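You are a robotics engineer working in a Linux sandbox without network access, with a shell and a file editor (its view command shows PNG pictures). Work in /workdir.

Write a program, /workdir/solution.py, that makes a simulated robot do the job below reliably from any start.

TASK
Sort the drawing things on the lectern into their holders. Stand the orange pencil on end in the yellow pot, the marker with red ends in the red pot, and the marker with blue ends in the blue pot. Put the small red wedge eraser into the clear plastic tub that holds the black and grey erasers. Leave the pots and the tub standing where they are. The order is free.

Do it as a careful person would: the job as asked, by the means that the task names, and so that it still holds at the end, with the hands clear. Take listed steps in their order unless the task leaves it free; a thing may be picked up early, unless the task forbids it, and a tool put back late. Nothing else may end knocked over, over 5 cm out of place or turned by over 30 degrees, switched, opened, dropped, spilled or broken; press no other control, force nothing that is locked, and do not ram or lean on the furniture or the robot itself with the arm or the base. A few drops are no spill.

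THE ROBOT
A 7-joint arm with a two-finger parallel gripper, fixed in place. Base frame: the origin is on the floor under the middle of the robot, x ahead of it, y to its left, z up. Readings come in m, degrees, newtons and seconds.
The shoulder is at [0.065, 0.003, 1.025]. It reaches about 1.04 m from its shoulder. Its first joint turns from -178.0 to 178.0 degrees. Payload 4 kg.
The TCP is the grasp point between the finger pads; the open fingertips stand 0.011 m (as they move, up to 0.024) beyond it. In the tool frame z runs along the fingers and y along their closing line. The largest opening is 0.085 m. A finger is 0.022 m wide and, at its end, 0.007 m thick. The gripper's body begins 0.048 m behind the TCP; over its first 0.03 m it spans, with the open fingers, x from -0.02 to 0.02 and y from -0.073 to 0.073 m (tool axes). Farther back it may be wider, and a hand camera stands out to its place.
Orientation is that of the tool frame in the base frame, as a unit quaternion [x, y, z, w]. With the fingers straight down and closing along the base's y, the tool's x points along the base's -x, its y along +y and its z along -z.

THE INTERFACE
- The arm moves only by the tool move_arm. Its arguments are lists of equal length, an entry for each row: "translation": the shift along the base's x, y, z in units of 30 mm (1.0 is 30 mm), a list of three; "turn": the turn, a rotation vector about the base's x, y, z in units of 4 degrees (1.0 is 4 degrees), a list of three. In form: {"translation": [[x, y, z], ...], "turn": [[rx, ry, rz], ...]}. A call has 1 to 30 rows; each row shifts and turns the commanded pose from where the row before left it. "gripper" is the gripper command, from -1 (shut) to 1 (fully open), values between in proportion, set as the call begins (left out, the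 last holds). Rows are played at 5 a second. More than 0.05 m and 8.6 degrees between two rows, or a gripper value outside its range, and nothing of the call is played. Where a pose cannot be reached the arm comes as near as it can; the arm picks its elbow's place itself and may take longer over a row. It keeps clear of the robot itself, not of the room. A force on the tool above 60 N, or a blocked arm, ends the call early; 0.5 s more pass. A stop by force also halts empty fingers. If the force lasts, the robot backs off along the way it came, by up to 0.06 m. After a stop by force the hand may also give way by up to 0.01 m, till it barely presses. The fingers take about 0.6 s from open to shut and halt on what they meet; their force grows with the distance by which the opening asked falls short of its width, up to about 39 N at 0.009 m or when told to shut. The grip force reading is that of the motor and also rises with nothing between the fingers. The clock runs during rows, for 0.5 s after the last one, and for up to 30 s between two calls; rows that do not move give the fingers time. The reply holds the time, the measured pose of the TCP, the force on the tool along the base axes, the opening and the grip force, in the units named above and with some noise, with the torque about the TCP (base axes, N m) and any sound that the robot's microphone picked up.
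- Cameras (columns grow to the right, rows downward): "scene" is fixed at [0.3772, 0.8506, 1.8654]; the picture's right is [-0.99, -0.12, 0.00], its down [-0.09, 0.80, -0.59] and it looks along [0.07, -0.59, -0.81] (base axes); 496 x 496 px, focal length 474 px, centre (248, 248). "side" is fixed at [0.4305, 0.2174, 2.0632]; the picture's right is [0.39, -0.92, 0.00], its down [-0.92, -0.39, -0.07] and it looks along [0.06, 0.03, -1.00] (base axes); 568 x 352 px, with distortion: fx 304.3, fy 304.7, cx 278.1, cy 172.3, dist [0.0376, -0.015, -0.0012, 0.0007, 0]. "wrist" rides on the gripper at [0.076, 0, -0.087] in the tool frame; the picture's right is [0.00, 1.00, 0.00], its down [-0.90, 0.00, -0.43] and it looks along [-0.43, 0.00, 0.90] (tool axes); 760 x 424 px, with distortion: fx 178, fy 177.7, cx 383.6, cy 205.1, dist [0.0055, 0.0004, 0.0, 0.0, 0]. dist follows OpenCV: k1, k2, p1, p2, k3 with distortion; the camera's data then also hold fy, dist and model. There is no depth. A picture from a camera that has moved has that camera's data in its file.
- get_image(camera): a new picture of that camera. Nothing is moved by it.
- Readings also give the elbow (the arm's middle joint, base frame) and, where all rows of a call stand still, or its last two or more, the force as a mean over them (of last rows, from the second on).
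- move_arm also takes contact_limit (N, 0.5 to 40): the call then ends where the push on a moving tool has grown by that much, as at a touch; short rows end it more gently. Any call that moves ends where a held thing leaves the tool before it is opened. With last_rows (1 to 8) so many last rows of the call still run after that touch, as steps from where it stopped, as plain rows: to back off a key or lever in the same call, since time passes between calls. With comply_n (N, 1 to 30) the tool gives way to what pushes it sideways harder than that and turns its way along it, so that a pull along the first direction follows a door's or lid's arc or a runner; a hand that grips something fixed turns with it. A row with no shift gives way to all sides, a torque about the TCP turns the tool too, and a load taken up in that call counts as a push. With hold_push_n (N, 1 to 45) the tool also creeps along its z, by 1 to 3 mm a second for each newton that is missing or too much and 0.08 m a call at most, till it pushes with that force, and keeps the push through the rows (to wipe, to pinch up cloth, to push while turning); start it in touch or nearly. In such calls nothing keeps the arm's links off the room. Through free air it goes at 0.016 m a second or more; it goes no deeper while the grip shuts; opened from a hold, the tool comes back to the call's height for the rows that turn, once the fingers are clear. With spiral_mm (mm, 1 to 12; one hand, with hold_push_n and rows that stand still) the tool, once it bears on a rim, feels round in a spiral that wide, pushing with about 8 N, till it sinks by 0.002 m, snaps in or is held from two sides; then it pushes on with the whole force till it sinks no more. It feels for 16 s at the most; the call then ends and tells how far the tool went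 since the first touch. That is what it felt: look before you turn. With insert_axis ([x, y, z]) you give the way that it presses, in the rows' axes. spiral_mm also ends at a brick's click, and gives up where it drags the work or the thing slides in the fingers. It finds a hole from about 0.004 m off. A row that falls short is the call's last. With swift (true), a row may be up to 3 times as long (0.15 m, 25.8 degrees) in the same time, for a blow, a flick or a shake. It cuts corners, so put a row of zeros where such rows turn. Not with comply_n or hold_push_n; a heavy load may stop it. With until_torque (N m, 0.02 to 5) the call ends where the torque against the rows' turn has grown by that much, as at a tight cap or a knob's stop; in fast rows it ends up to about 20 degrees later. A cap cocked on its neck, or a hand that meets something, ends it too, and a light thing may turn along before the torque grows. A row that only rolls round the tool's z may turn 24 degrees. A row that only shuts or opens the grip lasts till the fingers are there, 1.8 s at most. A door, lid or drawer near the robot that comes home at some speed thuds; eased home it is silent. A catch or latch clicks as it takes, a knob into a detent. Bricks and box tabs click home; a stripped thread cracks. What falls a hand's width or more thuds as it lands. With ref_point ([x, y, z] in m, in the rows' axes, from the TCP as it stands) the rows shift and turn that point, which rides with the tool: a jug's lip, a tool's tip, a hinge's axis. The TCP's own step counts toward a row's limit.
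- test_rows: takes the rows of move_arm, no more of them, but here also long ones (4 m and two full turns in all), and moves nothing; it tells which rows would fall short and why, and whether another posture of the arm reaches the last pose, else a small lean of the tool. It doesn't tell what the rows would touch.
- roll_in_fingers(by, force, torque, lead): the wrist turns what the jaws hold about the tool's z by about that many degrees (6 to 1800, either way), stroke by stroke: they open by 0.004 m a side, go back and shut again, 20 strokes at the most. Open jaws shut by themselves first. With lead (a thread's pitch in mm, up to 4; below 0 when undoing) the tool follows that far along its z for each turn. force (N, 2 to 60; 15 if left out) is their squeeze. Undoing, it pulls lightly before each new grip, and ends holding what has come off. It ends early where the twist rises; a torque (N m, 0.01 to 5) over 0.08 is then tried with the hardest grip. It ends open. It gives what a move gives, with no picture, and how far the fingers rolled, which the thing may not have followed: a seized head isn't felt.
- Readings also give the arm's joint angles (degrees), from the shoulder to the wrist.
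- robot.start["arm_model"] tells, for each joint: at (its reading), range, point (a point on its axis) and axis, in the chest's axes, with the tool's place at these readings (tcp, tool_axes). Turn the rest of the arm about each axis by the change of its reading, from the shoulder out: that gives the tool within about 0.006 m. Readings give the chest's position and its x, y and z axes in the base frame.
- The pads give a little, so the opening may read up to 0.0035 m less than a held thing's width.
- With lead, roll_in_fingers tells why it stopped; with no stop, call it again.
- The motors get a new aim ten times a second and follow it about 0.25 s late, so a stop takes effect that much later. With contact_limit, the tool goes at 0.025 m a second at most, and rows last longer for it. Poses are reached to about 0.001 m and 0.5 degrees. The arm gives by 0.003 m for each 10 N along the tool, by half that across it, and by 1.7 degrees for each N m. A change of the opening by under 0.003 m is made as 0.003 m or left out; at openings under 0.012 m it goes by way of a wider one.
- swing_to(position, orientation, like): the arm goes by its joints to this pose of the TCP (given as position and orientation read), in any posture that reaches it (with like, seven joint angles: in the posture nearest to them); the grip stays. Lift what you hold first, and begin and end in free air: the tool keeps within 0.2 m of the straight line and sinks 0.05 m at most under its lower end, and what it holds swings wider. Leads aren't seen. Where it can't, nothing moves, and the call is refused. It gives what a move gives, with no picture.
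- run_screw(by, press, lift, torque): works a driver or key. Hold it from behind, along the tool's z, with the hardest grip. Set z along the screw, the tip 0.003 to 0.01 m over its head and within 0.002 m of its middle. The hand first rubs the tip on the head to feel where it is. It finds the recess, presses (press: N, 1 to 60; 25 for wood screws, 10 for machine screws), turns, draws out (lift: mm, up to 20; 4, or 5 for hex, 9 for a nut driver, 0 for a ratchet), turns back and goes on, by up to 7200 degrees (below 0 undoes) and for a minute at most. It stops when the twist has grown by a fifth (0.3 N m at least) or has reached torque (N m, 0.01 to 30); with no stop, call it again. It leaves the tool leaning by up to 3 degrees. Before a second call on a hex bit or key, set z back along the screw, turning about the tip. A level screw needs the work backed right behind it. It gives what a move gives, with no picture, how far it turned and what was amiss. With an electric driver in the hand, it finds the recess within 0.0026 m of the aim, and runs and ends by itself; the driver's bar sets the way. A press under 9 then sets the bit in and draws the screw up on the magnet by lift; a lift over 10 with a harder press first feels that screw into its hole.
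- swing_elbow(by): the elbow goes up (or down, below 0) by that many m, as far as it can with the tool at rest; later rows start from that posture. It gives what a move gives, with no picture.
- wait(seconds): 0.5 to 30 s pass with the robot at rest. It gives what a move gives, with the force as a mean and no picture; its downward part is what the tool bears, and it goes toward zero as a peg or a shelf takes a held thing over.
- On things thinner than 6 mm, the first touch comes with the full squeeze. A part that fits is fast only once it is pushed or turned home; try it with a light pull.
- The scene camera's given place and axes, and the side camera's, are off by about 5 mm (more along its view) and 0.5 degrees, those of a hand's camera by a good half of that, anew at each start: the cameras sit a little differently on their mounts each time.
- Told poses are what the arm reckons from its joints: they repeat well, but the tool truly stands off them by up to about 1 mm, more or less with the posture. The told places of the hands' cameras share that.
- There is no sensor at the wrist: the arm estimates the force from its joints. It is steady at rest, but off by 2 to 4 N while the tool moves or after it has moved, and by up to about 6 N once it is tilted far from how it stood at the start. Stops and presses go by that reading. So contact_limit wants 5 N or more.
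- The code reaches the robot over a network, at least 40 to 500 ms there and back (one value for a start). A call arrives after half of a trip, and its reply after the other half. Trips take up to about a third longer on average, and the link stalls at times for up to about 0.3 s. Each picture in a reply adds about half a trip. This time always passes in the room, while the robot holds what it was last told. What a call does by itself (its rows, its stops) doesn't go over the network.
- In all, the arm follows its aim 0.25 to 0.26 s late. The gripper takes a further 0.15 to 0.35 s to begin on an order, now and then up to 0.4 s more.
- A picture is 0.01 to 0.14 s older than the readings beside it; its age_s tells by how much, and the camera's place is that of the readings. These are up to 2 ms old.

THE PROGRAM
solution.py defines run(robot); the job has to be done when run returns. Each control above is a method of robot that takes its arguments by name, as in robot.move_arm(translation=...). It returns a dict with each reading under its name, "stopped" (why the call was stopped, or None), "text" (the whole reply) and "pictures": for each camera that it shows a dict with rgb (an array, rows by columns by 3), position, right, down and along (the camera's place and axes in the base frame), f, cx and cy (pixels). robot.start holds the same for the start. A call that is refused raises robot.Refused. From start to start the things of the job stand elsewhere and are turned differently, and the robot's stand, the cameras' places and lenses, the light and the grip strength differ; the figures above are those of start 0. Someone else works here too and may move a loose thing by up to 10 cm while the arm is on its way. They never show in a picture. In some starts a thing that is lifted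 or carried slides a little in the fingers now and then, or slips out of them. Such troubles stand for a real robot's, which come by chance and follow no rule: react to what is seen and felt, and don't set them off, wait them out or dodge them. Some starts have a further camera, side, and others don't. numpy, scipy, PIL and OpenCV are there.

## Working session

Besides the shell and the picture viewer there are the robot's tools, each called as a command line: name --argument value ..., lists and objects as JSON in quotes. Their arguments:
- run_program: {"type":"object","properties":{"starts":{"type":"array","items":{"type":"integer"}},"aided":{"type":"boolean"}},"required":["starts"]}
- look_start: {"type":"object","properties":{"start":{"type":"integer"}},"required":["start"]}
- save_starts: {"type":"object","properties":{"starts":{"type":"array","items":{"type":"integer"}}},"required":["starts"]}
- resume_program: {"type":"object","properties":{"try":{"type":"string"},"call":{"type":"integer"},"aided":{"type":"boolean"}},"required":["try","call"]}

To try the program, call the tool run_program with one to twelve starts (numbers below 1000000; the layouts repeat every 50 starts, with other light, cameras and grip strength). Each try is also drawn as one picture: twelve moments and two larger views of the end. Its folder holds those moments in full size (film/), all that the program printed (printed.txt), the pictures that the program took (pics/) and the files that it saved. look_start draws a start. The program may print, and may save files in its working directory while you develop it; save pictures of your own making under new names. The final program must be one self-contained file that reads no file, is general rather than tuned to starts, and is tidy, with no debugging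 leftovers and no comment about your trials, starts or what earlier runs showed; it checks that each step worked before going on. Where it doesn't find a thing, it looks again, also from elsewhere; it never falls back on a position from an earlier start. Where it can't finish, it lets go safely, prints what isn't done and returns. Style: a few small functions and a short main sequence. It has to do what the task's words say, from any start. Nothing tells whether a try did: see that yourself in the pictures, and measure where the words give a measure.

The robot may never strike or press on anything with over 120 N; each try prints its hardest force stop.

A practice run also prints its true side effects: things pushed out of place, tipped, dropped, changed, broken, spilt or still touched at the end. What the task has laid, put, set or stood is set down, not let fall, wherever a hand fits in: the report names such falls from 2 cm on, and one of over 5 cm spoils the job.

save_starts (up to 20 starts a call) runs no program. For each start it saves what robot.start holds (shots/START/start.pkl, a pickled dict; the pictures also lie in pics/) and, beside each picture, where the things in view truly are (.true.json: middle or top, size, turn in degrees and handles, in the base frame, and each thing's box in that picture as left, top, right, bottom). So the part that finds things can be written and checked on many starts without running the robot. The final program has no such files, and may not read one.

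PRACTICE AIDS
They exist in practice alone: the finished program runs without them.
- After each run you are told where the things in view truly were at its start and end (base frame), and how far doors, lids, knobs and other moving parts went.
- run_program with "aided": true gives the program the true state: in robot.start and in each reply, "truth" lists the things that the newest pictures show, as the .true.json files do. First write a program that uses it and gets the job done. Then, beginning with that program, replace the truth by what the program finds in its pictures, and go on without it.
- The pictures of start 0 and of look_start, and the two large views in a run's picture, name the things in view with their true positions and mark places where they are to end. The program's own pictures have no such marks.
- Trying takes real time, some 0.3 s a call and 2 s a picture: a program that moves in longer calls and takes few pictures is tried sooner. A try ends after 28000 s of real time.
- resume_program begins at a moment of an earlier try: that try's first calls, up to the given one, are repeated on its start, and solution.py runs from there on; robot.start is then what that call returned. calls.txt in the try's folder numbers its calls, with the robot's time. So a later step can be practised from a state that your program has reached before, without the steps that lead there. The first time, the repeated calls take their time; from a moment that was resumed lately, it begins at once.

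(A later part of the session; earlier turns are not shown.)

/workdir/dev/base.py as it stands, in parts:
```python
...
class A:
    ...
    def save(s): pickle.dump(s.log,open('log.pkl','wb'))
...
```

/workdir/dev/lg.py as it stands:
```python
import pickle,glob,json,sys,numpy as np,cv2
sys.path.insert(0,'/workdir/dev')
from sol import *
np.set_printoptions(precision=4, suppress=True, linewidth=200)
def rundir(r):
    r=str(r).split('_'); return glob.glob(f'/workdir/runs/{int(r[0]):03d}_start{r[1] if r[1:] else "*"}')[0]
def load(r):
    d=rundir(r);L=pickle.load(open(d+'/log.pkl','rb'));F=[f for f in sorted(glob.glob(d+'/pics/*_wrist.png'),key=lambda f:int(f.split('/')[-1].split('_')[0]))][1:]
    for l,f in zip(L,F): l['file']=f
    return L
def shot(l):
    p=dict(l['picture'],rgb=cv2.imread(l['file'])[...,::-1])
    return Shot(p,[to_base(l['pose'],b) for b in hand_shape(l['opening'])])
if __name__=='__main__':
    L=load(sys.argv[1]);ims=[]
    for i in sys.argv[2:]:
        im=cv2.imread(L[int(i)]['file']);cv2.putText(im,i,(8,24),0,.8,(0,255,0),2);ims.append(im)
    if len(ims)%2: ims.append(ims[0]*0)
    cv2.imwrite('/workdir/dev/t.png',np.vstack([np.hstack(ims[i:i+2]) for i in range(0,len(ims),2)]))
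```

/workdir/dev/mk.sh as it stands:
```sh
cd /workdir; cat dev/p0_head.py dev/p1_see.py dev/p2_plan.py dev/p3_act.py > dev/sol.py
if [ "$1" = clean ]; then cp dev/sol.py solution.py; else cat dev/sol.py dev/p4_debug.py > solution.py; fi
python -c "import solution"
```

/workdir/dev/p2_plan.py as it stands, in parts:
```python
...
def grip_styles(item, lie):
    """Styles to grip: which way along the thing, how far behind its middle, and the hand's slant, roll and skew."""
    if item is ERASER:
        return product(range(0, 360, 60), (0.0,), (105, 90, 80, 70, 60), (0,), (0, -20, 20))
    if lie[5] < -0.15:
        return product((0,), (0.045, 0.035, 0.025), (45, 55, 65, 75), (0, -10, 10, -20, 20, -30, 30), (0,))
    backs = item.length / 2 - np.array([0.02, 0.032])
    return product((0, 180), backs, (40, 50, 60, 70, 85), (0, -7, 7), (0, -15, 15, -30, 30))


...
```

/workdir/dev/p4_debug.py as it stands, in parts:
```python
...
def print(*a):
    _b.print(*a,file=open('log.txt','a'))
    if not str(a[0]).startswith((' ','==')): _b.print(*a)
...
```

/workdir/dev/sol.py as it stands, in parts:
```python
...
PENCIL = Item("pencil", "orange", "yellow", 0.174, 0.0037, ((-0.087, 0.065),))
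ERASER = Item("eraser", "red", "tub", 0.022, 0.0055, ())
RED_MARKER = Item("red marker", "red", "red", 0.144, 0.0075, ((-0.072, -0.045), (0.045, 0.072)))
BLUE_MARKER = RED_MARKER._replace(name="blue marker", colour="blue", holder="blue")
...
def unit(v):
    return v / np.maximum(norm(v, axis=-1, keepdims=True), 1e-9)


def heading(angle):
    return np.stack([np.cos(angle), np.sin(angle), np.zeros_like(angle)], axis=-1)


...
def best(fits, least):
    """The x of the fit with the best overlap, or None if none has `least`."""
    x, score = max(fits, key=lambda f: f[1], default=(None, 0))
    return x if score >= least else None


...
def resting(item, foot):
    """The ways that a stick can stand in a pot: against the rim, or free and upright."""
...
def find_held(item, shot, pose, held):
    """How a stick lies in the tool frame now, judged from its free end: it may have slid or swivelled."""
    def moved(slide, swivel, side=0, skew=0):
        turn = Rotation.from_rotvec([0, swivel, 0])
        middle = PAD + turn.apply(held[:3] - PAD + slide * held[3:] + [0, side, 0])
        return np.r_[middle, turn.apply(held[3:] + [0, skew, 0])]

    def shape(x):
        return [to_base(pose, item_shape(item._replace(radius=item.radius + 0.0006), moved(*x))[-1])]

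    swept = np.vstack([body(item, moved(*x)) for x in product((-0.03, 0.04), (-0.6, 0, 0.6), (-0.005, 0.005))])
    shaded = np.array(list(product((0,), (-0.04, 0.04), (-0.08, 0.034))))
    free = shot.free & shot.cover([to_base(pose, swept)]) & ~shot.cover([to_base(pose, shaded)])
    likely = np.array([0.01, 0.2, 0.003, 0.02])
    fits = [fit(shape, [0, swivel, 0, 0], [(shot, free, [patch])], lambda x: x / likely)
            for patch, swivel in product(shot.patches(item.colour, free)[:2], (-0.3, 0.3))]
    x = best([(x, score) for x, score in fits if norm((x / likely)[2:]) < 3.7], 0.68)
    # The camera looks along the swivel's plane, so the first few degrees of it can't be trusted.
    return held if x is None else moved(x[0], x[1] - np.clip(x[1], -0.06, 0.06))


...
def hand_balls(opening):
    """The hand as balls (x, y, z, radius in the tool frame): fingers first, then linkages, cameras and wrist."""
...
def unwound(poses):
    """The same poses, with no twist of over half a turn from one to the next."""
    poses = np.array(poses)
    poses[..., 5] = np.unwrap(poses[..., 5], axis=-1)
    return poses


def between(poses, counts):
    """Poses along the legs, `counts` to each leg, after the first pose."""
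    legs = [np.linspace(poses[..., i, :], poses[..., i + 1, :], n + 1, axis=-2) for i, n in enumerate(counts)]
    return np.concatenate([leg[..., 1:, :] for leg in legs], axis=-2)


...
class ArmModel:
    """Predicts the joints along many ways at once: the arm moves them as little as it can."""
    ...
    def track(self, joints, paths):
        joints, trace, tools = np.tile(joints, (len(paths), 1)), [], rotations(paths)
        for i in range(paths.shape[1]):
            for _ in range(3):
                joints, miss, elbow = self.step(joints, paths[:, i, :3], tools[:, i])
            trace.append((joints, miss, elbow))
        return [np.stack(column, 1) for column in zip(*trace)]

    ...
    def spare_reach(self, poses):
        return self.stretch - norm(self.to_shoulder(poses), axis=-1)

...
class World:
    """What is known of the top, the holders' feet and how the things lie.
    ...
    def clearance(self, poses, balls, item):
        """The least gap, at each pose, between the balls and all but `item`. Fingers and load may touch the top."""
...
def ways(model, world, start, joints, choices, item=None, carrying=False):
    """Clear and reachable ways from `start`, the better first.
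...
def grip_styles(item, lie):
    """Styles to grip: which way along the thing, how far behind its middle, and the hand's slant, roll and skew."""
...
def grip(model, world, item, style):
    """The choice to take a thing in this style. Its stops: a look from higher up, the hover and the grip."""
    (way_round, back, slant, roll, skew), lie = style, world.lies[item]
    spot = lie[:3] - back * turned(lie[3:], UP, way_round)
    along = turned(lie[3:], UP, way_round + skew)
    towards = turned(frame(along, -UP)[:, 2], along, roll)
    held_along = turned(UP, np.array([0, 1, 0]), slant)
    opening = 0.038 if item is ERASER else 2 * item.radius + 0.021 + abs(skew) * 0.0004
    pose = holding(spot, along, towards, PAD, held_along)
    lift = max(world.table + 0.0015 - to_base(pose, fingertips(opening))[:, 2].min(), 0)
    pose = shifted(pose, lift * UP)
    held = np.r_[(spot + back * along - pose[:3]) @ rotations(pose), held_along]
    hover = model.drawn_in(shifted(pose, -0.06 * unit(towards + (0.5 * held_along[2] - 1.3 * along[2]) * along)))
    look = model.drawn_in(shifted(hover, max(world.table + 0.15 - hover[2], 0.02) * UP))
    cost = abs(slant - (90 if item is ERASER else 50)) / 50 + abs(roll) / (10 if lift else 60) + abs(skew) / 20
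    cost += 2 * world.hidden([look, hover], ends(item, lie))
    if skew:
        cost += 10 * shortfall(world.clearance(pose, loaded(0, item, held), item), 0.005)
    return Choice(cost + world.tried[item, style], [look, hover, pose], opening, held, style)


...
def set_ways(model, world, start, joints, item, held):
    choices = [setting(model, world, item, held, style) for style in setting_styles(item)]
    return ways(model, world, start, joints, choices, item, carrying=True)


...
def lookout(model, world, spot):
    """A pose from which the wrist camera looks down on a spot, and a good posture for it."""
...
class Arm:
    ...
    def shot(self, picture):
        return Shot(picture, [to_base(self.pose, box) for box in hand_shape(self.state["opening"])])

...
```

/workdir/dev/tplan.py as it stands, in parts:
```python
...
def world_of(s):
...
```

```bash
cd /workdir; cp solution.py dev/solution_9of10.py; tail -12 runs/016_start35/calls.txt | cut -c1-200; grep -c test_rows runs/016_start35/calls.txt; python - <<'E'
from PIL import Image
im=Image.open('runs/016_start35/film.png');im.crop((0,600,1280,1000)).save('dev/t.png')
E
```

```text
120 189.3 s test_rows
121 190.6 s move_arm
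122 190.7 s get_image
123 191.7 s test_rows
124 194.6 s move_arm
125 194.7 s get_image
126 195.6 s test_rows
127 198.6 s move_arm
128 198.8 s get_image
129 199.5 s test_rows
130 203.9 s move_arm
131 204.1 s get_image
25
```

View /workdir/dev/t.png

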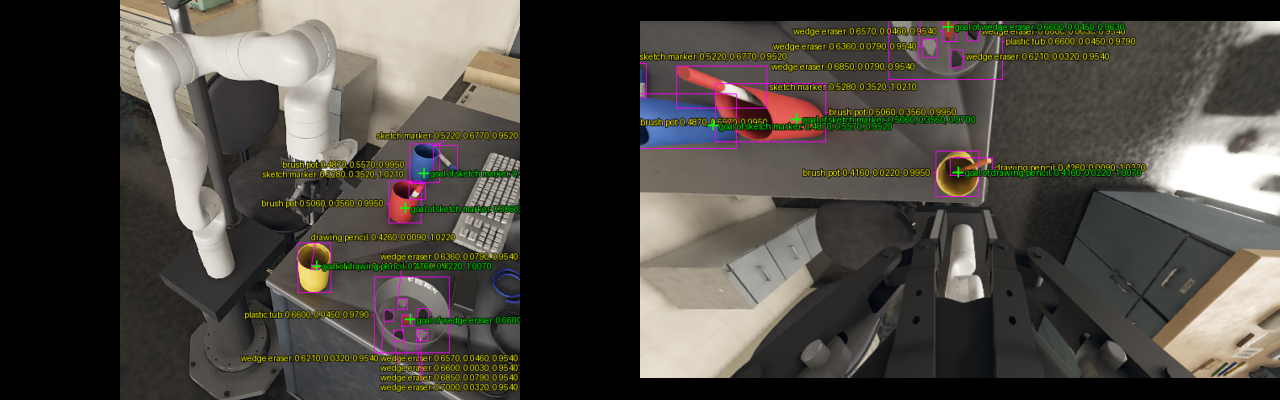

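```bash
cd /workdir; cat > dev/t35.py <<'E'
exec(open('dev/tplan.py').read().split('def trial')[0])
np.set_printoptions(precision=3,suppress=True,linewidth=200)
m=ArmModel(pickle.load(open('shots/35/start.pkl','rb'))); w=world_of(35)
print(w.feet,w.lies.get(BLUE_MARKER), m.shoulder, m.stretch, m.hand_length)
w.lies[BLUE_MARKER]=np.r_[.522,.677,.9525,heading(np.radians(144.))];w.feet['blue']=np.r_[.487,.557,.945]
for it in (PENCIL,RED_MARKER): w.lies[it]=resting(it,w.feet[it.holder])[0]; w.done.add(it)
w.lies.pop(ERASER,None)
it=BLUE_MARKER;p,q=lookout(m,w,w.lies[it][:3])
ch=[grip(m,w,it,s) for s in grip_styles(it,w.lies[it])]
stops=unwound([c.stops for c in ch]);balls=np.array([hand_balls(c.opening) for c in ch])
gaps=w.clearance(between(np.hstack([stops[:,:1],stops]),[1,3,3]),balls[:,None],it).min(1);spare=m.spare_reach(stops[:,-2:]).min(1)
print('choices',len(ch),'clear',(gaps>.001).sum(),'reach',(spare>.004).sum(),'both',((gaps>.001)&(spare>.004)).sum())
for i in np.argsort(-np.minimum(gaps,spare))[:12]: print(ch[i].style,round(gaps[i],3),round(spare[i],3),round(ch[i].cost,2))
W=list(islice(ways(m,w,p,q,ch,it),60));print('ways',len(W))
for way in W[:30]:
    ju=m.track(way.joints,way.poses[None,-2:-1])[0][0,-1];o=next(set_ways(m,w,way.poses[-2],ju,it,way.choice.held),None)
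    print(way.choice.style,round(way.cost,2),o and (o.choice.style,round(o.cost,2)))
E
OMP_NUM_THREADS=1 python dev/t35.py; grep -n "test_rows" runs/016_start35/calls.txt | tail -14 | tr '\n' ' '
```

```text
{'yellow': array([0.416, 0.022, 0.945]), 'red': array([0.506, 0.356, 0.945]), 'blue': array([0.487, 0.557, 0.945]), 'tub': array([0.66 , 0.045, 0.945])} [ 0.522  0.677  0.952 -0.809  0.588  0.   ] [ 0.06  -0.     1.025] 0.7351168466343412 0.3095000807754336
choices 300 clear 98 reach 2 both 0
(180, np.float64(0.039999999999999994), 40, 7, 30) 0.024 -0.005 2.4
(180, np.float64(0.05199999999999999), 40, 7, 30) 0.024 -0.009 2.4
(0, np.float64(0.05199999999999999), 40, -7, -30) -0.011 0.007 45.94
(0, np.float64(0.039999999999999994), 40, -7, -30) -0.016 0.011 131.75
(180, np.float64(0.039999999999999994), 50, 7, 30) 0.022 -0.016 2.2
(0, np.float64(0.039999999999999994), 40, 0, -30) -0.017 -0.013 58.13
(0, np.float64(0.039999999999999994), 50, -7, -30) -0.018 -0.003 143.94
(180, np.float64(0.05199999999999999), 50, 7, 30) 0.029 -0.02 2.2
(0, np.float64(0.05199999999999999), 50, -7, -30) -0.02 -0.006 73.34
(0, np.float64(0.039999999999999994), 60, -7, -30) -0.02 -0.021 111.6
(0, np.float64(0.05199999999999999), 40, 0, -30) -0.022 -0.016 9.74
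(0, np.float64(0.05199999999999999), 60, -7, -30) -0.019 -0.023 77.97
ways 0
73:73 118.0 s test_rows 85:85 135.0 s test_rows 96:96 157.0 s test_rows 99:99 163.4 s test_rows 102:102 165.8 s test_rows 105:105 168.1 s test_rows 108:108 172.0 s test_rows 111:111 176.0 s test_rows 114:114 181.6 s test_rows 117:117 186.9 s test_rows 120:120 189.3 s test_rows 123:123 191.7 s test_rows 126:126 195.6 s test_rows 129:129 199.5 s test_rows 
```

```bash
cd /workdir; python - <<'E'
p='dev/p2_plan.py'; s=open(p).read()
a="2 * item.radius + 0.021 + abs(skew) * 0.0004"; assert s.count(a)==1
open(p,'w').write(s.replace(a,"2 * item.radius + 0.021 + 0.022 * np.tan(np.radians(abs(skew)))"))
E
sh dev/mk.sh clean; cat > dev/mc.py <<'E'
exec(open('dev/tplan.py').read().split('def trial')[0])
import sol
from multiprocessing import Pool
m=ArmModel(pickle.load(open('shots/35/start.pkl','rb')));it=BLUE_MARKER
def seg(p,l): return norm((p-l[:3]-np.clip((p-l[:3])@l[3:],-.072,.072)*l[3:])[:2])
def sample(k):
    r=np.random.default_rng(k);w=World(np.array([.5,.35,.945]))
    if k==0: lie=np.r_[.522,.677,.9525,heading(np.radians(144.))];b=np.r_[.487,.557,.945];rd=np.r_[.506,.356,.945]
    while k:
        lie=np.r_[r.uniform(.33,.6),r.uniform(.47,.76),.9525,heading(np.float64(r.uniform(0,6.3)))]
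        b=np.r_[r.uniform(.47,.58),r.uniform(.48,.74),.945];rd=np.r_[r.uniform(.47,.58),r.uniform(.2,.4),.945]
        if norm(lie[:2]-[.06,0])<.89 and norm(b[:2]-[.06,0])<.88 and min(seg(b,lie),seg(rd,lie))>.075 and norm(b-rd)>.13: break
    w.feet=dict(blue=b,red=rd,yellow=np.r_[.43,.07,.945],tub=np.r_[.66,.045,.945]);w.lies[it]=lie
    R=resting(RED_MARKER,rd);w.lies[RED_MARKER]=R[np.argmin(R[:,3:5]@unit(rd[:2]))];w.done.add(RED_MARKER)
    return w
def proxy(k):
    w=sample(k);S=list(product((0,180),(.052,.04),(30,40,50,60,70,85),(0,-7,7,-12,12),(0,-15,15,-30,30,-45,45)))
    ch=[grip(m,w,it,s) for s in S]
    stops=unwound([c.stops for c in ch]);balls=np.array([hand_balls(c.opening) for c in ch])
    gaps=w.clearance(between(np.hstack([stops[:,:1],stops]),[1,3,3]),balls[:,None],it).min(1);spare=m.spare_reach(stops[:,-2:]).min(1)
    S=np.abs(S);ok=(gaps>.004)&(spare>.008)&(np.array([c.cost for c in ch])<15)
    return [(ok&(S[:,2]>=sl)&(S[:,3]<=ro)&(S[:,4]<=sk)).any() for sl,ro,sk in V]
V=[(40,7,30),(30,7,30),(40,7,45),(30,7,45),(40,12,30),(30,12,45)]
if __name__=='__main__':
    R=np.array(Pool(2).map(proxy,range(240),4))
    for j,v in enumerate(V): print(v,'fail',(~R[:,j]).sum(),'of',len(R),'start35',R[0,j])
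    for k in np.where(~R[:,3])[0]:
        w=sample(k);l=w.lies[it];d=l[:3]-m.shoulder;print(k,round(norm(d[:2]),2),'off radial',round(np.degrees(np.arccos(abs(unit(d[:2])@l[3:5])))),'pot gap',round(seg(w.feet['blue'],l),3),np.round((w.feet['blue']-l[:3])[:2]@unit(d[:2]),2))
E
time OMP_NUM_THREADS=1 python dev/mc.py
```

```text
(40, 7, 30) fail 9 of 240 start35 False
(30, 7, 30) fail 9 of 240 start35 False
(40, 7, 45) fail 4 of 240 start35 True
(30, 7, 45) fail 4 of 240 start35 True
(40, 12, 30) fail 6 of 240 start35 True
(30, 12, 45) fail 4 of 240 start35 True
15 0.84 off radial 67 pot gap 0.079 -0.09
197 0.87 off radial 55 pot gap 0.098 -0.14
218 0.84 off radial 58 pot gap 0.094 -0.13
220 0.87 off radial 71 pot gap 0.086 -0.09
real	1m0.179s
user	1m57.666s
sys	0m0.956s
```

```bash
cd /workdir; sed -i 's/(0,-15,15,-30,30,-45,45)/(0,-15,15,-30,30,-45,45,-60,60)/; s/^V=.*/V=[(40,7,45),(30,7,45),(40,7,60),(30,7,60),(30,12,60)]/; s/range(240)/[15,197,218,220]+list(range(240,500))/; s/for k in np.where(~R\[:,3\])\[0\]/for k in []/' dev/mc.py; time OMP_NUM_THREADS=1 python dev/mc.py
```

```text
(40, 7, 45) fail 17 of 264 start35 False
(30, 7, 45) fail 17 of 264 start35 False
(40, 7, 60) fail 10 of 264 start35 False
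(30, 7, 60) fail 9 of 264 start35 False
(30, 12, 60) fail 6 of 264 start35 True
real	1m27.002s
user	2m49.685s
sys	0m1.355s
```

```bash
cd /workdir; python - <<'E'
p='dev/p2_plan.py'; s=open(p).read()
a="(0, -7, 7), (0, -15, 15, -30, 30))"; assert s.count(a)==1
open(p,'w').write(s.replace(a,"(0, -7, 7), range(-60, 61, 15))"))
E
sh dev/mk.sh; cat >> solution.py <<'E'
_styles=grip_styles
def grip_styles(item,lie):
    S=list(_styles(item,lie))
    return [s for s in S if abs(s[4])==(60 if item is RED_MARKER else 45)] if item in (RED_MARKER,BLUE_MARKER) else S
E
python -c "import solution"; grep -n -A22 "^def grip(" solution.py
```

```text
681:def grip(model, world, item, style):
682-    """The choice to take a thing in this style. Its stops: a look from higher up, the hover and the grip."""
683-    (way_round, back, slant, roll, skew), lie = style, world.lies[item]
684-    spot = lie[:3] - back * turned(lie[3:], UP, way_round)
685-    along = turned(lie[3:], UP, way_round + skew)
686-    towards = turned(frame(along, -UP)[:, 2], along, roll)
687-    held_along = turned(UP, np.array([0, 1, 0]), slant)
688-    opening = 0.038 if item is ERASER else 2 * item.radius + 0.021 + 0.022 * np.tan(np.radians(abs(skew)))
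689-    pose = holding(spot, along, towards, PAD, held_along)
690-    lift = max(world.table + 0.0015 - to_base(pose, fingertips(opening))[:, 2].min(), 0)
691-    pose = shifted(pose, lift * UP)
692-    held = np.r_[(spot + back * along - pose[:3]) @ rotations(pose), held_along]
693-    hover = model.drawn_in(shifted(pose, -0.06 * unit(towards + (0.5 * held_along[2] - 1.3 * along[2]) * along)))
694-    look = model.drawn_in(shifted(hover, max(world.table + 0.15 - hover[2], 0.02) * UP))
695-    cost = abs(slant - (90 if item is ERASER else 50)) / 50 + abs(roll) / (10 if lift else 60) + abs(skew) / 20
696-    cost += 2 * world.hidden([look, hover], ends(item, lie))
697-    if skew:
698-        cost += 10 * shortfall(world.clearance(pose, loaded(0, item, held), item), 0.005)
699-    return Choice(cost + world.tried[item, style], [look, hover, pose], opening, held, style)
700-
701-
702-def setting_styles(item):
703-    """Styles to set down: where the fingers head, and how the thing leans above the holder and in it."""
```

run_program --starts '[85,56,74,89]' --aided true

```text
start 85: the program ran to its end; ended at 196 s after 124 calls; force stops 0; side effects: none; picture: runs/018_start85/film.png
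truly, at the start (base frame, m): drawing pencil middle [0.66, 0.031, 0.987], turned 90.0 degrees; brush pot middle [0.416, 0.022, 0.995], turned 9.0 degrees; sketch marker middle [0.35, 0.27, 0.952], turned -107.0 degrees; brush pot middle [0.506, 0.356, 0.995], turned 61.0 degrees; sketch marker middle [0.522, 0.677, 0.952], turned 144.0 degrees; brush pot middle [0.487, 0.557, 0.995], turned -174.0 degrees; wedge eraser middle [0.493, 0.156, 0.95], turned 114.0 degrees; plastic tub middle [0.66, 0.045, 0.979], turned -90.0 degrees
truly, at the end (base frame, m): drawing pencil middle [0.43, 0.014, 1.022], turned 137.0 degrees; brush pot middle [0.416, 0.022, 0.995], turned 9.0 degrees; sketch marker middle [0.508, 0.376, 1.02], turned -87.0 degrees; brush pot middle [0.506, 0.356, 0.995], turned 61.0 degrees; sketch marker middle [0.488, 0.566, 1.021], turned 75.0 degrees; brush pot middle [0.487, 0.557, 0.995], turned -174.0 degrees; wedge eraser middle [0.654, 0.044, 0.954], turned 74.0 degrees; plastic tub middle [0.66, 0.045, 0.979], turned -90.0 degrees; wedge eraser middle [0.636, 0.079, 0.954], turned -144.0 degrees; wedge eraser middle [0.621, 0.032, 0.954], turned -72.0 degrees; wedge eraser middle [0.685, 0.079, 0.954], turned 144.0 degrees; keyboard next key middle [0.688, 0.372, 0.964], slid to -0.0 (shut 0.0, open 0.002); wedge eraser middle [0.66, 0.003, 0.954], turned 0.0 degrees; power adapter middle [0.75, 0.19, 0.961], turned -80.0 degrees; wedge eraser middle [0.7, 0.032, 0.954], turned 72.0 degrees; keyboard plot key middle [0.713, 0.373, 0.964], slid to -0.0 (shut 0.0, open 0.002)
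truly, parts that move: keyboard next key slides from 0 (shut) to 2 (open) mm: -0 at the start, -0 to -0 on the way, -0 at the end; keyboard back key slides from 0 (shut) to 2 (open) mm: -0 at the start, -0 to -0 on the way, -0 at the end; keyboard plot key slides from 0 (shut) to 2 (open) mm: -0 at the start, -0 to -0 on the way, -0 at the end; keyboard print key slides from 0 (shut) to 2 (open) mm: -0 at the start, -0 to -0 on the way, -0 at the end; control panel camera button slides from 0 (shut) to 2 (open) mm: -0 at the start, -0 to -0 on the way, -0 at the end; control panel document button slides from 0 (shut) to 2 (open) mm: -0 at the start, -0 to -0 on the way, -0 at the end; control panel computer button slides from 0 (shut) to 2 (open) mm: -0 at the start, -0 to -0 on the way, -0 at the end; monitor screen turns from -15 (shut) to 5 (open) degrees: 0.1 at the start, 0.1 to 0.1 on the way, 0.1 at the end
All four things are in their holders.

start 56: the program ran to its end; ended at 320 s after 185 calls; force stops 0; side effects: brush pot was pushed out of place; picture: runs/018_start56/film.png
truly, at the start (base frame, m): drawing pencil middle [0.66, 0.031, 0.987], turned 90.0 degrees; brush pot middle [0.49, 0.066, 0.995], turned 144.0 degrees; sketch marker middle [0.398, 0.256, 0.952], turned -94.0 degrees; brush pot middle [0.537, 0.28, 0.995], turned -174.0 degrees; sketch marker middle [0.447, 0.728, 0.952], turned -93.0 degrees; brush pot middle [0.552, 0.551, 0.995], turned 113.0 degrees; wedge eraser middle [0.473, 0.192, 0.95], turned -33.0 degrees; plastic tub middle [0.66, 0.045, 0.979], turned -90.0 degrees
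truly, at the end (base frame, m): drawing pencil middle [0.494, 0.05, 1.022], turned 119.0 degrees; brush pot middle [0.49, 0.066, 0.995], turned 144.0 degrees; sketch marker middle [0.581, 0.381, 1.02], turned -84.0 degrees; brush pot middle [0.581, 0.361, 0.995], turned -160.0 degrees; sketch marker middle [0.557, 0.553, 1.021], turned -105.0 degrees; brush pot middle [0.552, 0.551, 0.995], turned 113.0 degrees; wedge eraser middle [0.665, 0.042, 0.954], turned -103.0 degrees; plastic tub middle [0.66, 0.045, 0.979], turned -90.0 degrees; wedge eraser middle [0.636, 0.079, 0.954], turned -144.0 degrees; wedge eraser middle [0.621, 0.032, 0.954], turned -72.0 degrees; wedge eraser middle [0.685, 0.079, 0.954], turned 144.0 degrees; keyboard next key middle [0.688, 0.372, 0.964], slid to -0.0 (shut 0.0, open 0.002); power adapter middle [0.75, 0.19, 0.961], turned -80.0 degrees; wedge eraser middle [0.66, 0.003, 0.954], turned 0.0 degrees; keyboard plot key middle [0.713, 0.373, 0.964], slid to -0.0 (shut 0.0, open 0.002); wedge eraser middle [0.7, 0.032, 0.954], turned 72.0 degrees
truly, parts that move: keyboard next key slides from 0 (shut) to 2 (open) mm: -0 at the start, -0 to -0 on the way, -0 at the end; keyboard back key slides from 0 (shut) to 2 (open) mm: -0 at the start, -0 to -0 on the way, -0 at the end; keyboard plot key slides from 0 (shut) to 2 (open) mm: -0 at the start, -0 to -0 on the way, -0 at the end; keyboard print key slides from 0 (shut) to 2 (open) mm: -0 at the start, -0 to -0 on the way, -0 at the end; control panel camera button slides from 0 (shut) to 2 (open) mm: -0 at the start, -0 to -0 on the way, -0 at the end; control panel document button slides from 0 (shut) to 2 (open) mm: -0 at the start, -0 to -0 on the way, -0 at the end; control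 panel computer button slides from 0 (shut) to 2 (open) mm: -0 at the start, -0 to -0 on the way, -0 at the end; monitor screen turns from -15 (shut) to 5 (open) degrees: 0.1 at the start, 0.1 to 0.1 on the way, 0.1 at the end
red marker: it didn't get to its holder's floor
red marker: there is no clear way
red marker: there is no clear way
red marker: it isn't seen from close by
red marker: the grip didn't hold
All four things are in their holders.

start 74: the program ran to its end; ended at 210 s after 127 calls; force stops 0; side effects: none; picture: runs/018_start74/film.png
truly, at the start (base frame, m): drawing pencil middle [0.71, 0.081, 0.987], turned 90.0 degrees; brush pot middle [0.454, 0.169, 0.995], turned 175.0 degrees; sketch marker middle [0.462, 0.311, 0.952], turned -111.0 degrees; brush pot middle [0.575, 0.358, 0.995], turned 29.0 degrees; sketch marker middle [0.588, 0.699, 0.952], turned 178.0 degrees; brush pot middle [0.563, 0.568, 0.995], turned 177.0 degrees; wedge eraser middle [0.547, 0.195, 0.95], turned 87.0 degrees; plastic tub middle [0.71, 0.095, 0.979], turned -90.0 degrees; wedge eraser middle [0.67, 0.082, 0.954], turned -72.0 degrees; wedge eraser middle [0.686, 0.128, 0.954], turned -144.0 degrees; wedge eraser middle [0.71, 0.053, 0.954], turned 0.0 degrees
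truly, at the end (base frame, m): drawing pencil middle [0.463, 0.156, 1.022], turned 122.0 degrees; brush pot middle [0.454, 0.169, 0.995], turned 175.0 degrees; sketch marker middle [0.58, 0.377, 1.02], turned -90.0 degrees; brush pot middle [0.575, 0.358, 0.995], turned 29.0 degrees; sketch marker middle [0.567, 0.587, 1.02], turned 69.0 degrees; brush pot middle [0.563, 0.568, 0.995], turned 178.0 degrees; wedge eraser middle [0.708, 0.097, 0.954], turned -15.0 degrees; plastic tub middle [0.71, 0.095, 0.979], turned -90.0 degrees; wedge eraser middle [0.686, 0.128, 0.954], turned -144.0 degrees; keyboard next key middle [0.739, 0.422, 0.964], slid to -0.0 (shut 0.0, open 0.002); wedge eraser middle [0.671, 0.082, 0.954], turned -72.0 degrees; keyboard plot key middle [0.763, 0.423, 0.964], slid to -0.0 (shut 0.0, open 0.002); wedge eraser middle [0.735, 0.128, 0.954], turned 144.0 degrees; keyboard back key middle [0.738, 0.477, 0.964], slid to -0.0 (shut 0.0, open 0.002); power adapter middle [0.8, 0.24, 0.961], turned -80.0 degrees; keyboard print key middle [0.763, 0.478, 0.964], slid to -0.0 (shut 0.0, open 0.002)
truly, parts that move: keyboard next key slides from 0 (shut) to 2 (open) mm: -0 at the start, -0 to -0 on the way, -0 at the end; keyboard plot key slides from 0 (shut) to 2 (open) mm: -0 at the start, -0 to -0 on the way, -0 at the end; keyboard back key slides from 0 (shut) to 2 (open) mm: -0 at the start, -0 to -0 on the way, -0 at the end; keyboard print key slides from 0 (shut) to 2 (open) mm: -0 at the start, -0 to -0 on the way, -0 at the end; control panel camera button slides from 0 (shut) to 2 (open) mm: -0 at the start, -0 to -0 on the way, -0 at the end; control panel document button slides from 0 (shut) to 2 (open) mm: -0 at the start,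 -0 to -0 on the way, -0 at the end; control panel computer button slides from 0 (shut) to 2 (open) mm: -0 at the start, -0 to -0 on the way, -0 at the end; monitor screen turns from -15 (shut) to 5 (open) degrees: 0.1 at the start, 0.1 to 0.1 on the way, 0.1 at the end
All four things are in their holders.

start 89: the program ran to its end; ended at 206 s after 132 calls; force stops 0; side effects: none; picture: runs/018_start89/film.png
truly, at the start (base frame, m): drawing pencil middle [0.66, 0.081, 0.987], turned 90.0 degrees; brush pot middle [0.387, 0.054, 0.995], turned -74.0 degrees; sketch marker middle [0.355, 0.296, 0.952], turned -47.0 degrees; brush pot middle [0.536, 0.385, 0.995], turned -46.0 degrees; sketch marker middle [0.385, 0.749, 0.952], turned -37.0 degrees; brush pot middle [0.539, 0.531, 0.995], turned -27.0 degrees; wedge eraser middle [0.503, 0.216, 0.95], turned -129.0 degrees; plastic tub middle [0.66, 0.095, 0.979], turned -90.0 degrees; wedge eraser middle [0.62, 0.082, 0.954], turned -72.0 degrees; wedge eraser middle [0.636, 0.129, 0.954], turned -144.0 degrees; wedge eraser middle [0.66, 0.053, 0.954], turned 0.0 degrees; wedge eraser middle [0.684, 0.129, 0.954], turned 144.0 degrees; wedge eraser middle [0.7, 0.082, 0.954], turned 72.0 degrees
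truly, at the end (base frame, m): drawing pencil middle [0.373, 0.064, 1.022], turned -45.0 degrees; brush pot middle [0.387, 0.054, 0.995], turned -74.0 degrees; sketch marker middle [0.533, 0.407, 1.021], turned -66.0 degrees; brush pot middle [0.536, 0.385, 0.995], turned -46.0 degrees; sketch marker middle [0.56, 0.535, 1.02], turned 10.0 degrees; brush pot middle [0.539, 0.531, 0.995], turned -27.0 degrees; wedge eraser middle [0.658, 0.097, 0.954], turned -119.0 degrees; plastic tub middle [0.66, 0.095, 0.979], turned -90.0 degrees; keyboard next key middle [0.689, 0.422, 0.964], slid to -0.0 (shut 0.0, open 0.002); keyboard back key middle [0.688, 0.477, 0.964], slid to -0.0 (shut 0.0, open 0.002); keyboard plot key middle [0.713, 0.423, 0.964], slid to -0.0 (shut 0.0, open 0.002); keyboard print key middle [0.713, 0.478, 0.964], slid to -0.0 (shut 0.0, open 0.002); wedge eraser middle [0.635, 0.128, 0.954], turned -144.0 degrees; power adapter middle [0.75, 0.24, 0.961], turned -80.0 degrees; keyboard middle [0.725, 0.618, 0.955], turned -89.0 degrees
truly, parts that move: keyboard next key slides from 0 (shut) to 2 (open) mm: -0 at the start, -0 to -0 on the way, -0 at the end; keyboard back key slides from 0 (shut) to 2 (open) mm: -0 at the start, -0 to -0 on the way, -0 at the end; keyboard plot key slides from 0 (shut) to 2 (open) mm: -0 at the start, -0 to -0 on the way, -0 at the end; keyboard print key slides from 0 (shut) to 2 (open) mm: -0 at the start, -0 to -0 on the way, -0 at the end; control panel camera button slides from 0 (shut) to 2 (open) mm: -0 at the start, -0 to -0 on the way, -0 at the end; control panel document button slides from 0 (shut) to 2 (open) mm: -0 at the start, -0 to -0 on the way, -0 at the end; control panel computer button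 slides from 0 (shut) to 2 (open) mm: -0 at the start, -0 to -0 on the way, -0 at the end; monitor screen turns from -15 (shut) to 5 (open) degrees: 0.1 at the start, 0.1 to 0.1 on the way, 0.1 at the end
All four things are in their holders.
```

```bash
cd /workdir; sed -n '/== red marker/,/== blue marker/p' runs/018_start56/log.txt | cut -c1-175 | head -60; echo; for s in 85 74 89; do grep -h "^  way True.*float64\|^  held" runs/018_start$s/log.txt | tail -4 | cut -c1-150; done; sed -n '/== blue marker/,$p' runs/018_start56/log.txt | grep "way True.*float64\|held" | cut -c1-150
```

```text
== red marker
  pic16 z0.9443 tub[ 1 -1  1] red[-2  0  1] ERA*[2 0 0] RED[-1 -1  0]
  way True 3.30 (0, np.float64(0.05199999999999999), 50, 0, 60)
  fingers None t116 [0.3832, 0.3218, 1.095] [-0.2, -2.6, 1.3] 0.0756 [63.9, 22.5, -8.7, 82.9, 41.4, 88.9, -113.1]
  pic17 z0.9443 yel[-2  0  1] red[-5  0  1] blu[-4 -2  1] PEN*[ 15 -45 -15] RED[-3 -1  0]
  pic18 z0.9443 yel[-2 -1  1] red[-4  0  1] RED[-2 -1  0]
  move None t122 [0.3979, 0.3138, 0.9819] [1.5, -2.8, 1.9] 0.0756 [62.9, 28.8, -7.2, 95.4, 44.4, 73.7, -123.4]
  move stopped in row 13: the force on the tool t126 [0.3996, 0.3114, 0.964] [0.7, -2.9, 3.0] 0.0756 [62.7, 29.8, -6.7, 97.2, 44.8, 71.0, -125.5]
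  feel_down -0.0073 t126 [0.3996, 0.3114, 0.964] [0.7, -2.9, 3.0] 0.0756 [62.7, 29.8, -6.7, 97.2, 44.8, 71.0, -125.5]
  fingers None t128 [0.3988, 0.3122, 0.9715] [-1.9, -4.1, 13.6] 0.0148 [62.9, 29.4, -6.8, 96.5, 44.6, 72.1, -125.0]
  way True 0.49 (105, (7, 7))
  pic19 z0.9385 red[-3 -3  6]
  held [0.0313 0.     0.0516 0.766  0.     0.6428] -> SAME err [  4 -10 -24]
  move stopped in row 22: the force on the tool t143 [0.5403, 0.2806, 1.1058] [0.1, 0.1, 0.3] 0.0148 [6.7, 32.9, -2.7, 65.4, -41.1, 87.7, -80.0]
  feel_down 0.0307 t143 [0.5403, 0.2806, 1.1058] [0.1, 0.1, 0.3] 0.0148 [6.7, 32.9, -2.7, 65.4, -41.1, 87.7, -80.0]
red marker: it didn't get to its holder's floor
  way True 0.55 (330, (7, 7))
  pic20 z0.9385 yel[-2  8  6] red[-6  2  6]
  held [0.0313 0.     0.0516 0.766  0.     0.6428] -> [-0.0277  0.     -0.0105  0.5395  0.      0.842 ] err [ -28   15 -108]
red marker: there is no clear way
  way True 0.31 (330, (7, 7))
  pic21 z0.9385 yel[-2  8  6] red[-6  2  6]
  held [0.0313 0.     0.0516 0.766  0.     0.6428] -> [-0.0275  0.     -0.0102  0.539   0.      0.8423] err [ -27   16 -107]
red marker: there is no clear way
  way True 5.55 (0, np.float64(0.05199999999999999), 50, 0, 60)
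  move None t172 [0.397, 0.3131, 0.982] [0.9, -1.7, 2.3] 0.0148 [65.9, 28.4, -2.6, 95.7, 42.5, 72.3, -122.3]
  move stopped in row 9: the force on the tool  t174 [0.3997, 0.3114, 0.9713] [1.0, -2.3, 1.9] 0.0148 [65.8, 29.1, -2.3, 96.7, 43.0, 70.7, -123.2]
  feel_down 0.0 t174 [0.3997, 0.3114, 0.9713] [1.0, -2.3, 1.9] 0.0148 [65.8, 29.1, -2.3, 96.7, 43.0, 70.7, -123.2]
  fingers None t176 [0.3998, 0.3114, 0.9713] [1.1, -2.3, 1.1] 0.0756 [65.8, 29.1, -2.3, 96.7, 43.0, 70.7, -123.2]
== red marker
  pic22 z0.9385 tub[-2  3  6] yel[0 4 6] red[-3 -1  6] PEN*[  3 -41 -10] ERA*[-1  3  6] RED[0 0 6]
  way True 3.63 (0, np.float64(0.05199999999999999), 50, 0, 60)
  fingers None t187 [0.4039, 0.2839, 1.089] [0.5, -0.9, 1.0] 0.0756 [32.0, -4.3, -16.6, 116.0, 25.4, 33.5, -40.7]
  pic23 z0.9385 yel[-5  8  6] red[-7 -1  6] blu[ -8 -13   6] PEN*[ -1  -8 -10] RED[-1 -2  6]
  pic24 z0.9385 red[-10   0   6] blu[-6 -9  6]
red marker: it isn't seen from close by
== red marker
  pic25 z0.9385 tub[-2  3  6] yel[0 4 6] red[-3  0  6] PEN*[  1 -37 -10] ERA*[-1  4  6] RED[0 0 6]
  way True 3.74 (0, np.float64(0.05199999999999999), 60, 0, 60)
  fingers None t197 [0.4088, 0.2854, 1.0885] [1.3, -1.1, 0.6] 0.0756 [34.4, 0.7, -11.9, 105.6, 14.4, 46.6, -28.3]
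  pic26 z0.9385 yel[-3  8  6] red[-6  0  6] blu[-4 -7  6] PEN*[ -3  -8 -10] RED[ 0 -1  6]
  pic27 z0.9385 red[-9  1  6] RED[-1 -2  6]
  move None t203 [0.4186, 0.2911, 0.978] [2.2, 0.1, 2.5] 0.0756 [36.3, 9.3, -9.8, 119.0, 26.1, 25.4, -38.9]
  move stopped in row 12: the force on the tool t206 [0.4214, 0.2928, 0.9637] [0.5, -0.5, 3.2] 0.0756 [36.5, 11.1, -9.1, 119.7, 26.9, 23.0, -39.8]
  feel_down -0.0026 t206 [0.4214, 0.2928, 0.9637] [0.5, -0.5, 3.2] 0.0756 [36.5, 11.1, -9.1, 119.7, 26.9, 23.0, -39.8]
  fingers None t209 [0.4225, 0.2935, 0.9775] [-1.0, -2.4, 7.3] 0.0 [36.5, 9.6, -9.1, 119.3, 26.6, 23.8, -40.0]
  fingers None t211 [0.4224, 0.2934, 0.9773] [0.9, -1.4, 1.4] 0.0752 [36.6, 9.5, -9.1, 119.4, 26.7, 23.6, -40.2]
red marker: the grip didn't hold
== blue marker
== red marker
  pic36 z0.9423 tub[1 0 3] yel[0 1 3] red[-2  0  3] blu[-2 -2  3] PEN*[  3 -43 -13] ERA*[1 1 2] RED[ 0 -1  2] BLU*[ 6 -1  1]
  way True 5.28 (0, np.float64(0.05199999999999999), 50, 0, -60)
  fingers None t281 [0.4425, 0.3258, 1.0925] [0.8, -1.3, 1.1] 0.0749 [61.2, 35.3, 0.0, 61.8, 36.1, 100.3, -114.1]
  pic37 z0.9423 yel[-3  4  3] red[-5  1  3] PEN*[ -8   3 -13] RED[-2  1  2]
  pic38 z0.9423 yel[-2  2  3] red[-7 -1  3] RED[-2  1  2]
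  move None t287 [0.4545, 0.3132, 0.9799] [1.5, -1.7, 1.0] 0.0749 [60.0, 39.5, 1.1, 75.4, 35.4, 85.1, -124.0]
  move stopped in row 13: the force on the tool t290 [0.4556, 0.3099, 0.9643] [0.7, -1.4, 1.0] 0.0749 [59.1, 40.3, -0.2, 77.2, 36.4, 83.3, -125.4]
  feel_down -0.005 t290 [0.4556, 0.3099, 0.9643] [0.7, -1.4, 1.0] 0.0749 [59.1, 40.3, -0.2, 77.2, 36.4, 83.3, -125.4]
  fingers None t292 [0.4563, 0.3122, 0.9715] [-0.1, -1.5, 10.1] 0.0148 [59.1, 40.0, -0.2, 76.2, 36.3, 84.2, -124.7]
  way True 0.44 (90, (7, 7))

  way True 3.29 (0, np.float64(0.05199999999999999), 50, 0, 60)
  held [ 0.0313 -0.      0.0516  0.766   0.      0.6428] -> SAME err [  2  -8 -19]
  way True 2.98 (0, np.float64(0.05199999999999999), 40, 0, 45)
  held [0.0237 0.     0.056  0.6428 0.     0.766 ] -> SAME err [ 0  2 -9]
  way True 3.82 (0, np.float64(0.05199999999999999), 50, 0, 60)
  held [0.0313 0.     0.0516 0.766  0.     0.6428] -> SAME err [  4 -10 -21]
  way True 3.47 (0, np.float64(0.05199999999999999), 50, -7, 45)
  held [ 0.0288 -0.0021  0.0546  0.766   0.      0.6428] -> [ 0.0286 -0.0021  0.0544  0.766   0.      0.6428] err [-2 -2  0]
  way True 3.71 (0, np.float64(0.05199999999999999), 60, 0, 60)
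  held [0.0384 0.     0.0456 0.866  0.     0.5   ] -> SAME err [  4 -12 -18]
  way True 2.77 (0, np.float64(0.05199999999999999), 40, 0, -45)
  held [ 0.0237 -0.      0.056   0.6428  0.      0.766 ] -> SAME err [-2 -1 -3]
  way True 2.52 (0, np.float64(0.05199999999999999), 50, 0, -45)
  held [ 0.0313 -0.      0.0516  0.766   0.      0.6428] -> [ 0.0342 -0.      0.0541  0.766   0.      0.6428] err [ 0  0 -4]
  way True 5.28 (0, np.float64(0.05199999999999999), 50, 0, -60)
  held [ 0.0313 -0.      0.0516  0.766   0.      0.6428] -> SAME err [ -1  -8 -20]
```

```bash
cd /workdir; sed -n '/pic36/,$p' runs/018_start56/log.txt | cut -c1-175 | sed -n '10,30p'; cd dev; OMP_NUM_THREADS=1 python lg.py 18_56 19 20 39 40
```

```text
  way True 0.44 (90, (7, 7))
  pic39 z0.9388 red[-4 -2  6]
  held [ 0.0313 -0.      0.0516  0.766   0.      0.6428] -> SAME err [ -1  -8 -20]
  move stopped in row 24: the force on the tool t307 [0.5848, 0.3587, 1.102] [1.0, -0.3, 1.3] 0.0148 [9.2, 34.7, -12.6, 63.9, -35.3, 70.4, -100.0]
  feel_down 0.0266 t307 [0.5848, 0.3587, 1.102] [1.0, -0.3, 1.3] 0.0148 [9.2, 34.7, -12.6, 63.9, -35.3, 70.4, -100.0]
  pic40 stands 10629 0.9391287985699501
  fingers None t311 [0.5858, 0.359, 1.1021] [0.5, -0.2, 0.9] 0.03 [9.3, 34.9, -12.6, 63.6, -35.2, 70.5, -100.1]
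  pic41 z0.9388 red[-5 -2  6] blu[-4 -5  6] RED*[ 0 -5  5]
  pic42 z0.9388 tub[-2  2  6] yel[0 2 6] red[-4 -2  6] blu[-2 -7  6] PEN*[2 5 5] ERA*[0 2 6] RED*[ 1 -6  5] BLU*[ 3 -5  4]
All four things are in their holders.
```

View /workdir/dev/t.png

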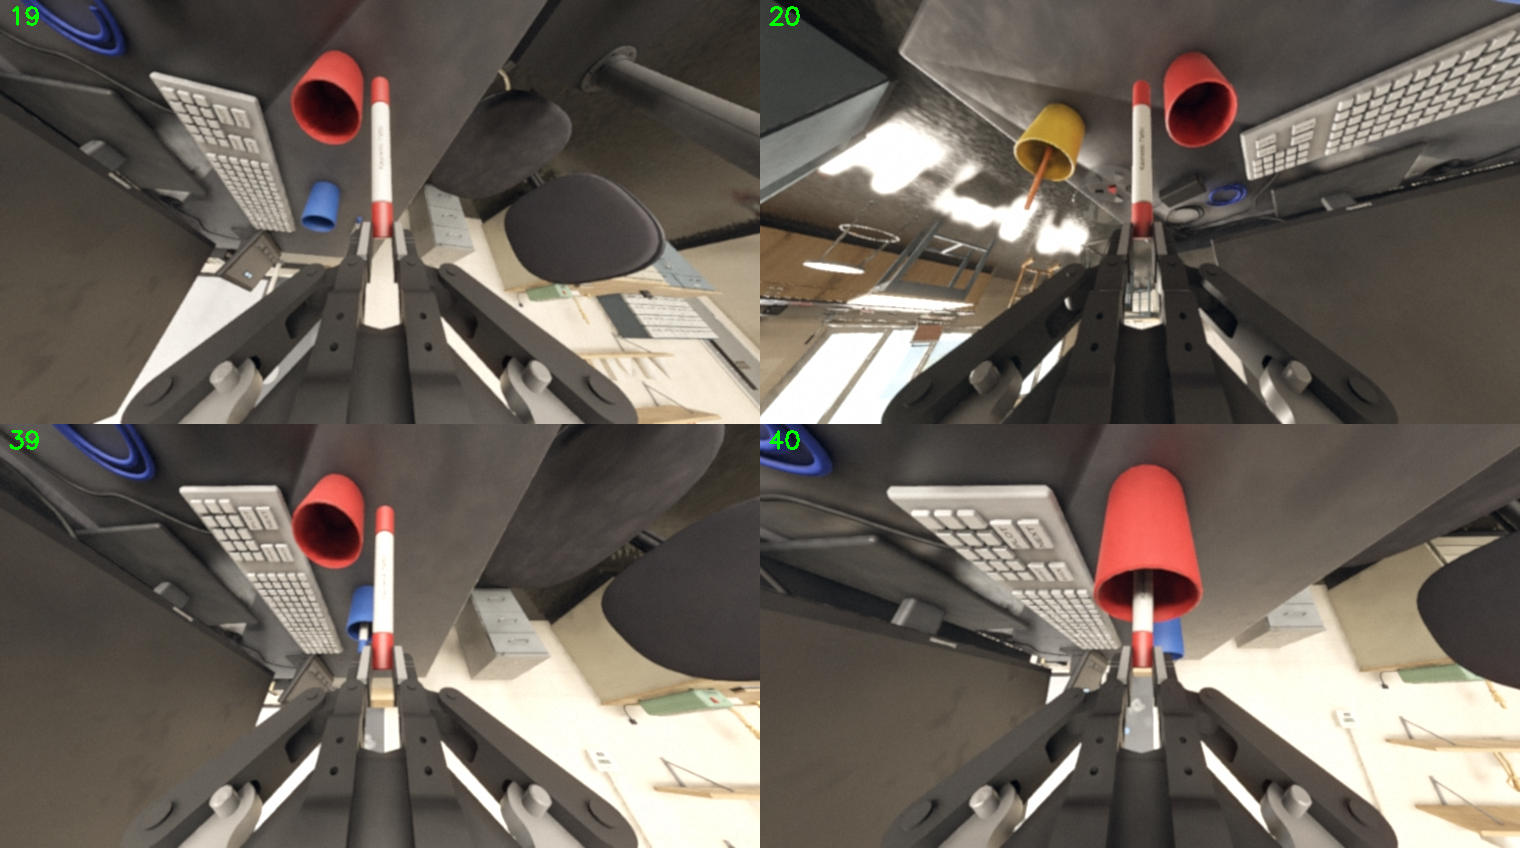

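```bash
cd /workdir/dev; cat > tdbg.py <<'E'
from lg import *
import sol,inspect
L=load('18_56');last=None
for i,l in enumerate(L):
    p=[t['centre'][:2] for t in (l['truth'] or []) if t['name']=='brush pot' and .2<t['centre'][1]<.45]
    if p and p[0]!=last: print('pot at pic',i,p[0]);last=p[0]
src=inspect.getsource(sol.find_held).replace("    x = best([(x, score)","    [print('     ',*g) for g in fits]\n    x = best([(x, score)")
exec(src,sol.__dict__)
for r in ('18_56','18_85','18_74','18_89'):
    for i,l in enumerate(load(r)):
        if l.get('item')=='red marker' and i!=21: print(r,i);sol.find_held(RED_MARKER,shot(l),l['pose'],l['held'])
E
OMP_NUM_THREADS=1 python tdbg.py; sed -n '/red marker: the grip/,/pic36/p' ../runs/018_start56/log.txt | grep -v "fingers\|feel_down" | cut -c1-130 | head -20; sed -n 1,12p theld2.py | cut -c1-220
```

```text
pot at pic 0 [0.537, 0.28]
pot at pic 28 [0.581, 0.361]
18_56 19
      [ 0.0134  0.0955 -0.0022 -0.0118] 0.6189895424370182
      [ 0.0134  0.0955 -0.0022 -0.0118] 0.6189894454091096
      [-0.0223  0.626  -0.0069  0.0527] 0.029874612968176333
      [-0.0229  0.6534 -0.0071  0.0586] 0.027183131702953355
18_56 20
      [-0.0195  0.524   0.0055 -0.022 ] 0.02796788465842438
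      [-0.0207  0.5559  0.0058 -0.0319] 0.027040047686111006
      [-0.0415 -0.8734 -0.002   0.0088] 0.7029152688373801
      [-0.0825 -0.3629 -0.0012 -0.0013] 0.9081154079850607
18_56 39
      [ 0.0088  0.0955 -0.0006  0.0146] 0.6088513173808637
      [0.0177 0.1373 0.0002 0.0023] 0.5498205023904416
      [-0.0202  0.5739 -0.0065  0.0363] 0.030122419635895643
      [-0.024   0.7124 -0.0066  0.0574] 0.02542998283224356
18_74 20
      [ 0.0178  0.0457 -0.0032 -0.0166] 0.6398666313205352
      [ 0.0263  0.073  -0.0034 -0.0143] 0.5828673926569778
      [-0.0232  0.6596 -0.0083  0.0704] 0.02391519053951656
      [-0.0242  0.6986 -0.0082  0.0738] 0.022654278757712684
red marker: the grip didn't hold
== blue marker
  pic28 z0.9385 red[-4  4  6] blu[-5  0  6] BLU[-1 -3  6]
  way True 2.52 (0, np.float64(0.05199999999999999), 50, 0, -45)
  pic29 z0.9385 blu[-6  3  6] BLU[-1 -1  6]
  pic30 z0.9385 blu[-8  6  6] BLU[-1 -1  6]
  move None t227 [0.4405, 0.6713, 0.9776] [1.9, -1.5, 2.3] 0.0585 [64.5, 44.3, -3.9, 66.6, 31.9, 36.0, -44.9]
  move stopped in row 11: the force on the tool t230 [0.4409, 0.6739, 0.9678] [1.3, -2.1, 3.1] 0.0585 [64.9, 45.0, -3.2, 67.1, 32.
  way True 0.69 (75, (7, 7))
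  pic31 z0.9423 blu[-4  0  3]
  held [ 0.0313 -0.      0.0516  0.766   0.      0.6428] -> [ 0.0342 -0.      0.0541  0.766   0.      0.6428] err [ 0  0 -4]
  move None t251 [0.5548, 0.5486, 1.0944] [1.4, 1.1, 1.7] 0.0148 [32.2, 36.7, -11.5, 61.9, -22.9, 47.8, -133.9]
  move stopped in row 8: the force on the tool  t253 [0.5552, 0.5482, 1.089] [2.4, 0.2, 3.3] 0.0148 [32.6, 37.0, -11.0, 61.8, -22.
  pic32 stands 10766 0.9432472598922534
  pic33 z0.9423 blu[-5  0  3] BLU*[-6  3  1]
  pic34 z0.9423 tub[-1  0  3] yel[0 0 3] red[-3 -1  3] blu[-2 -3  3] PEN*[ -3  15 -10] ERA*[0 1 2] RED[-2  0  2]
  pic35 z0.9423 red[-2  2  3] blu[-3 -1  3] BLU*[-1  1  1]
== red marker
  pic36 z0.9423 tub[1 0 3] yel[0 1 3] red[-2  0  3] blu[-2 -2  3] PEN*[  3 -43 -13] ERA*[1 1 2] RED[ 0 -1  2] BLU*[ 6 -1  1]
from lg import *
from replay import NAME
def true_held(l):
    item=[i for i in ITEMS if i.name==l['item']][0];R=rotations(l['pose']);p=l['pose'][:3]
    ts=[t for t in l['truth'] or [] if t['name']==NAME[item.name] and norm(t['centre']-p)<.1]
    if not ts: return item,None
    t=ts[0];c=(t['centre']-p)@R
    dz=(np.ptp(t['foot_top_z'])-2*item.radius*np.cos(np.radians(t.get('tilt',0))))/item.length
    ds=[np.r_[np.sqrt(1-dz*dz)*heading(np.radians(t['yaw']+k))[:2],-dz]@R for k in(0,180)]
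    return item,np.r_[c,max(ds,key=lambda d:d@l['held'][3:])]
def desc(h,item):
    d=h[3:];r=h[:3]-PAD;n=np.cross(d,[0,1,0])
```

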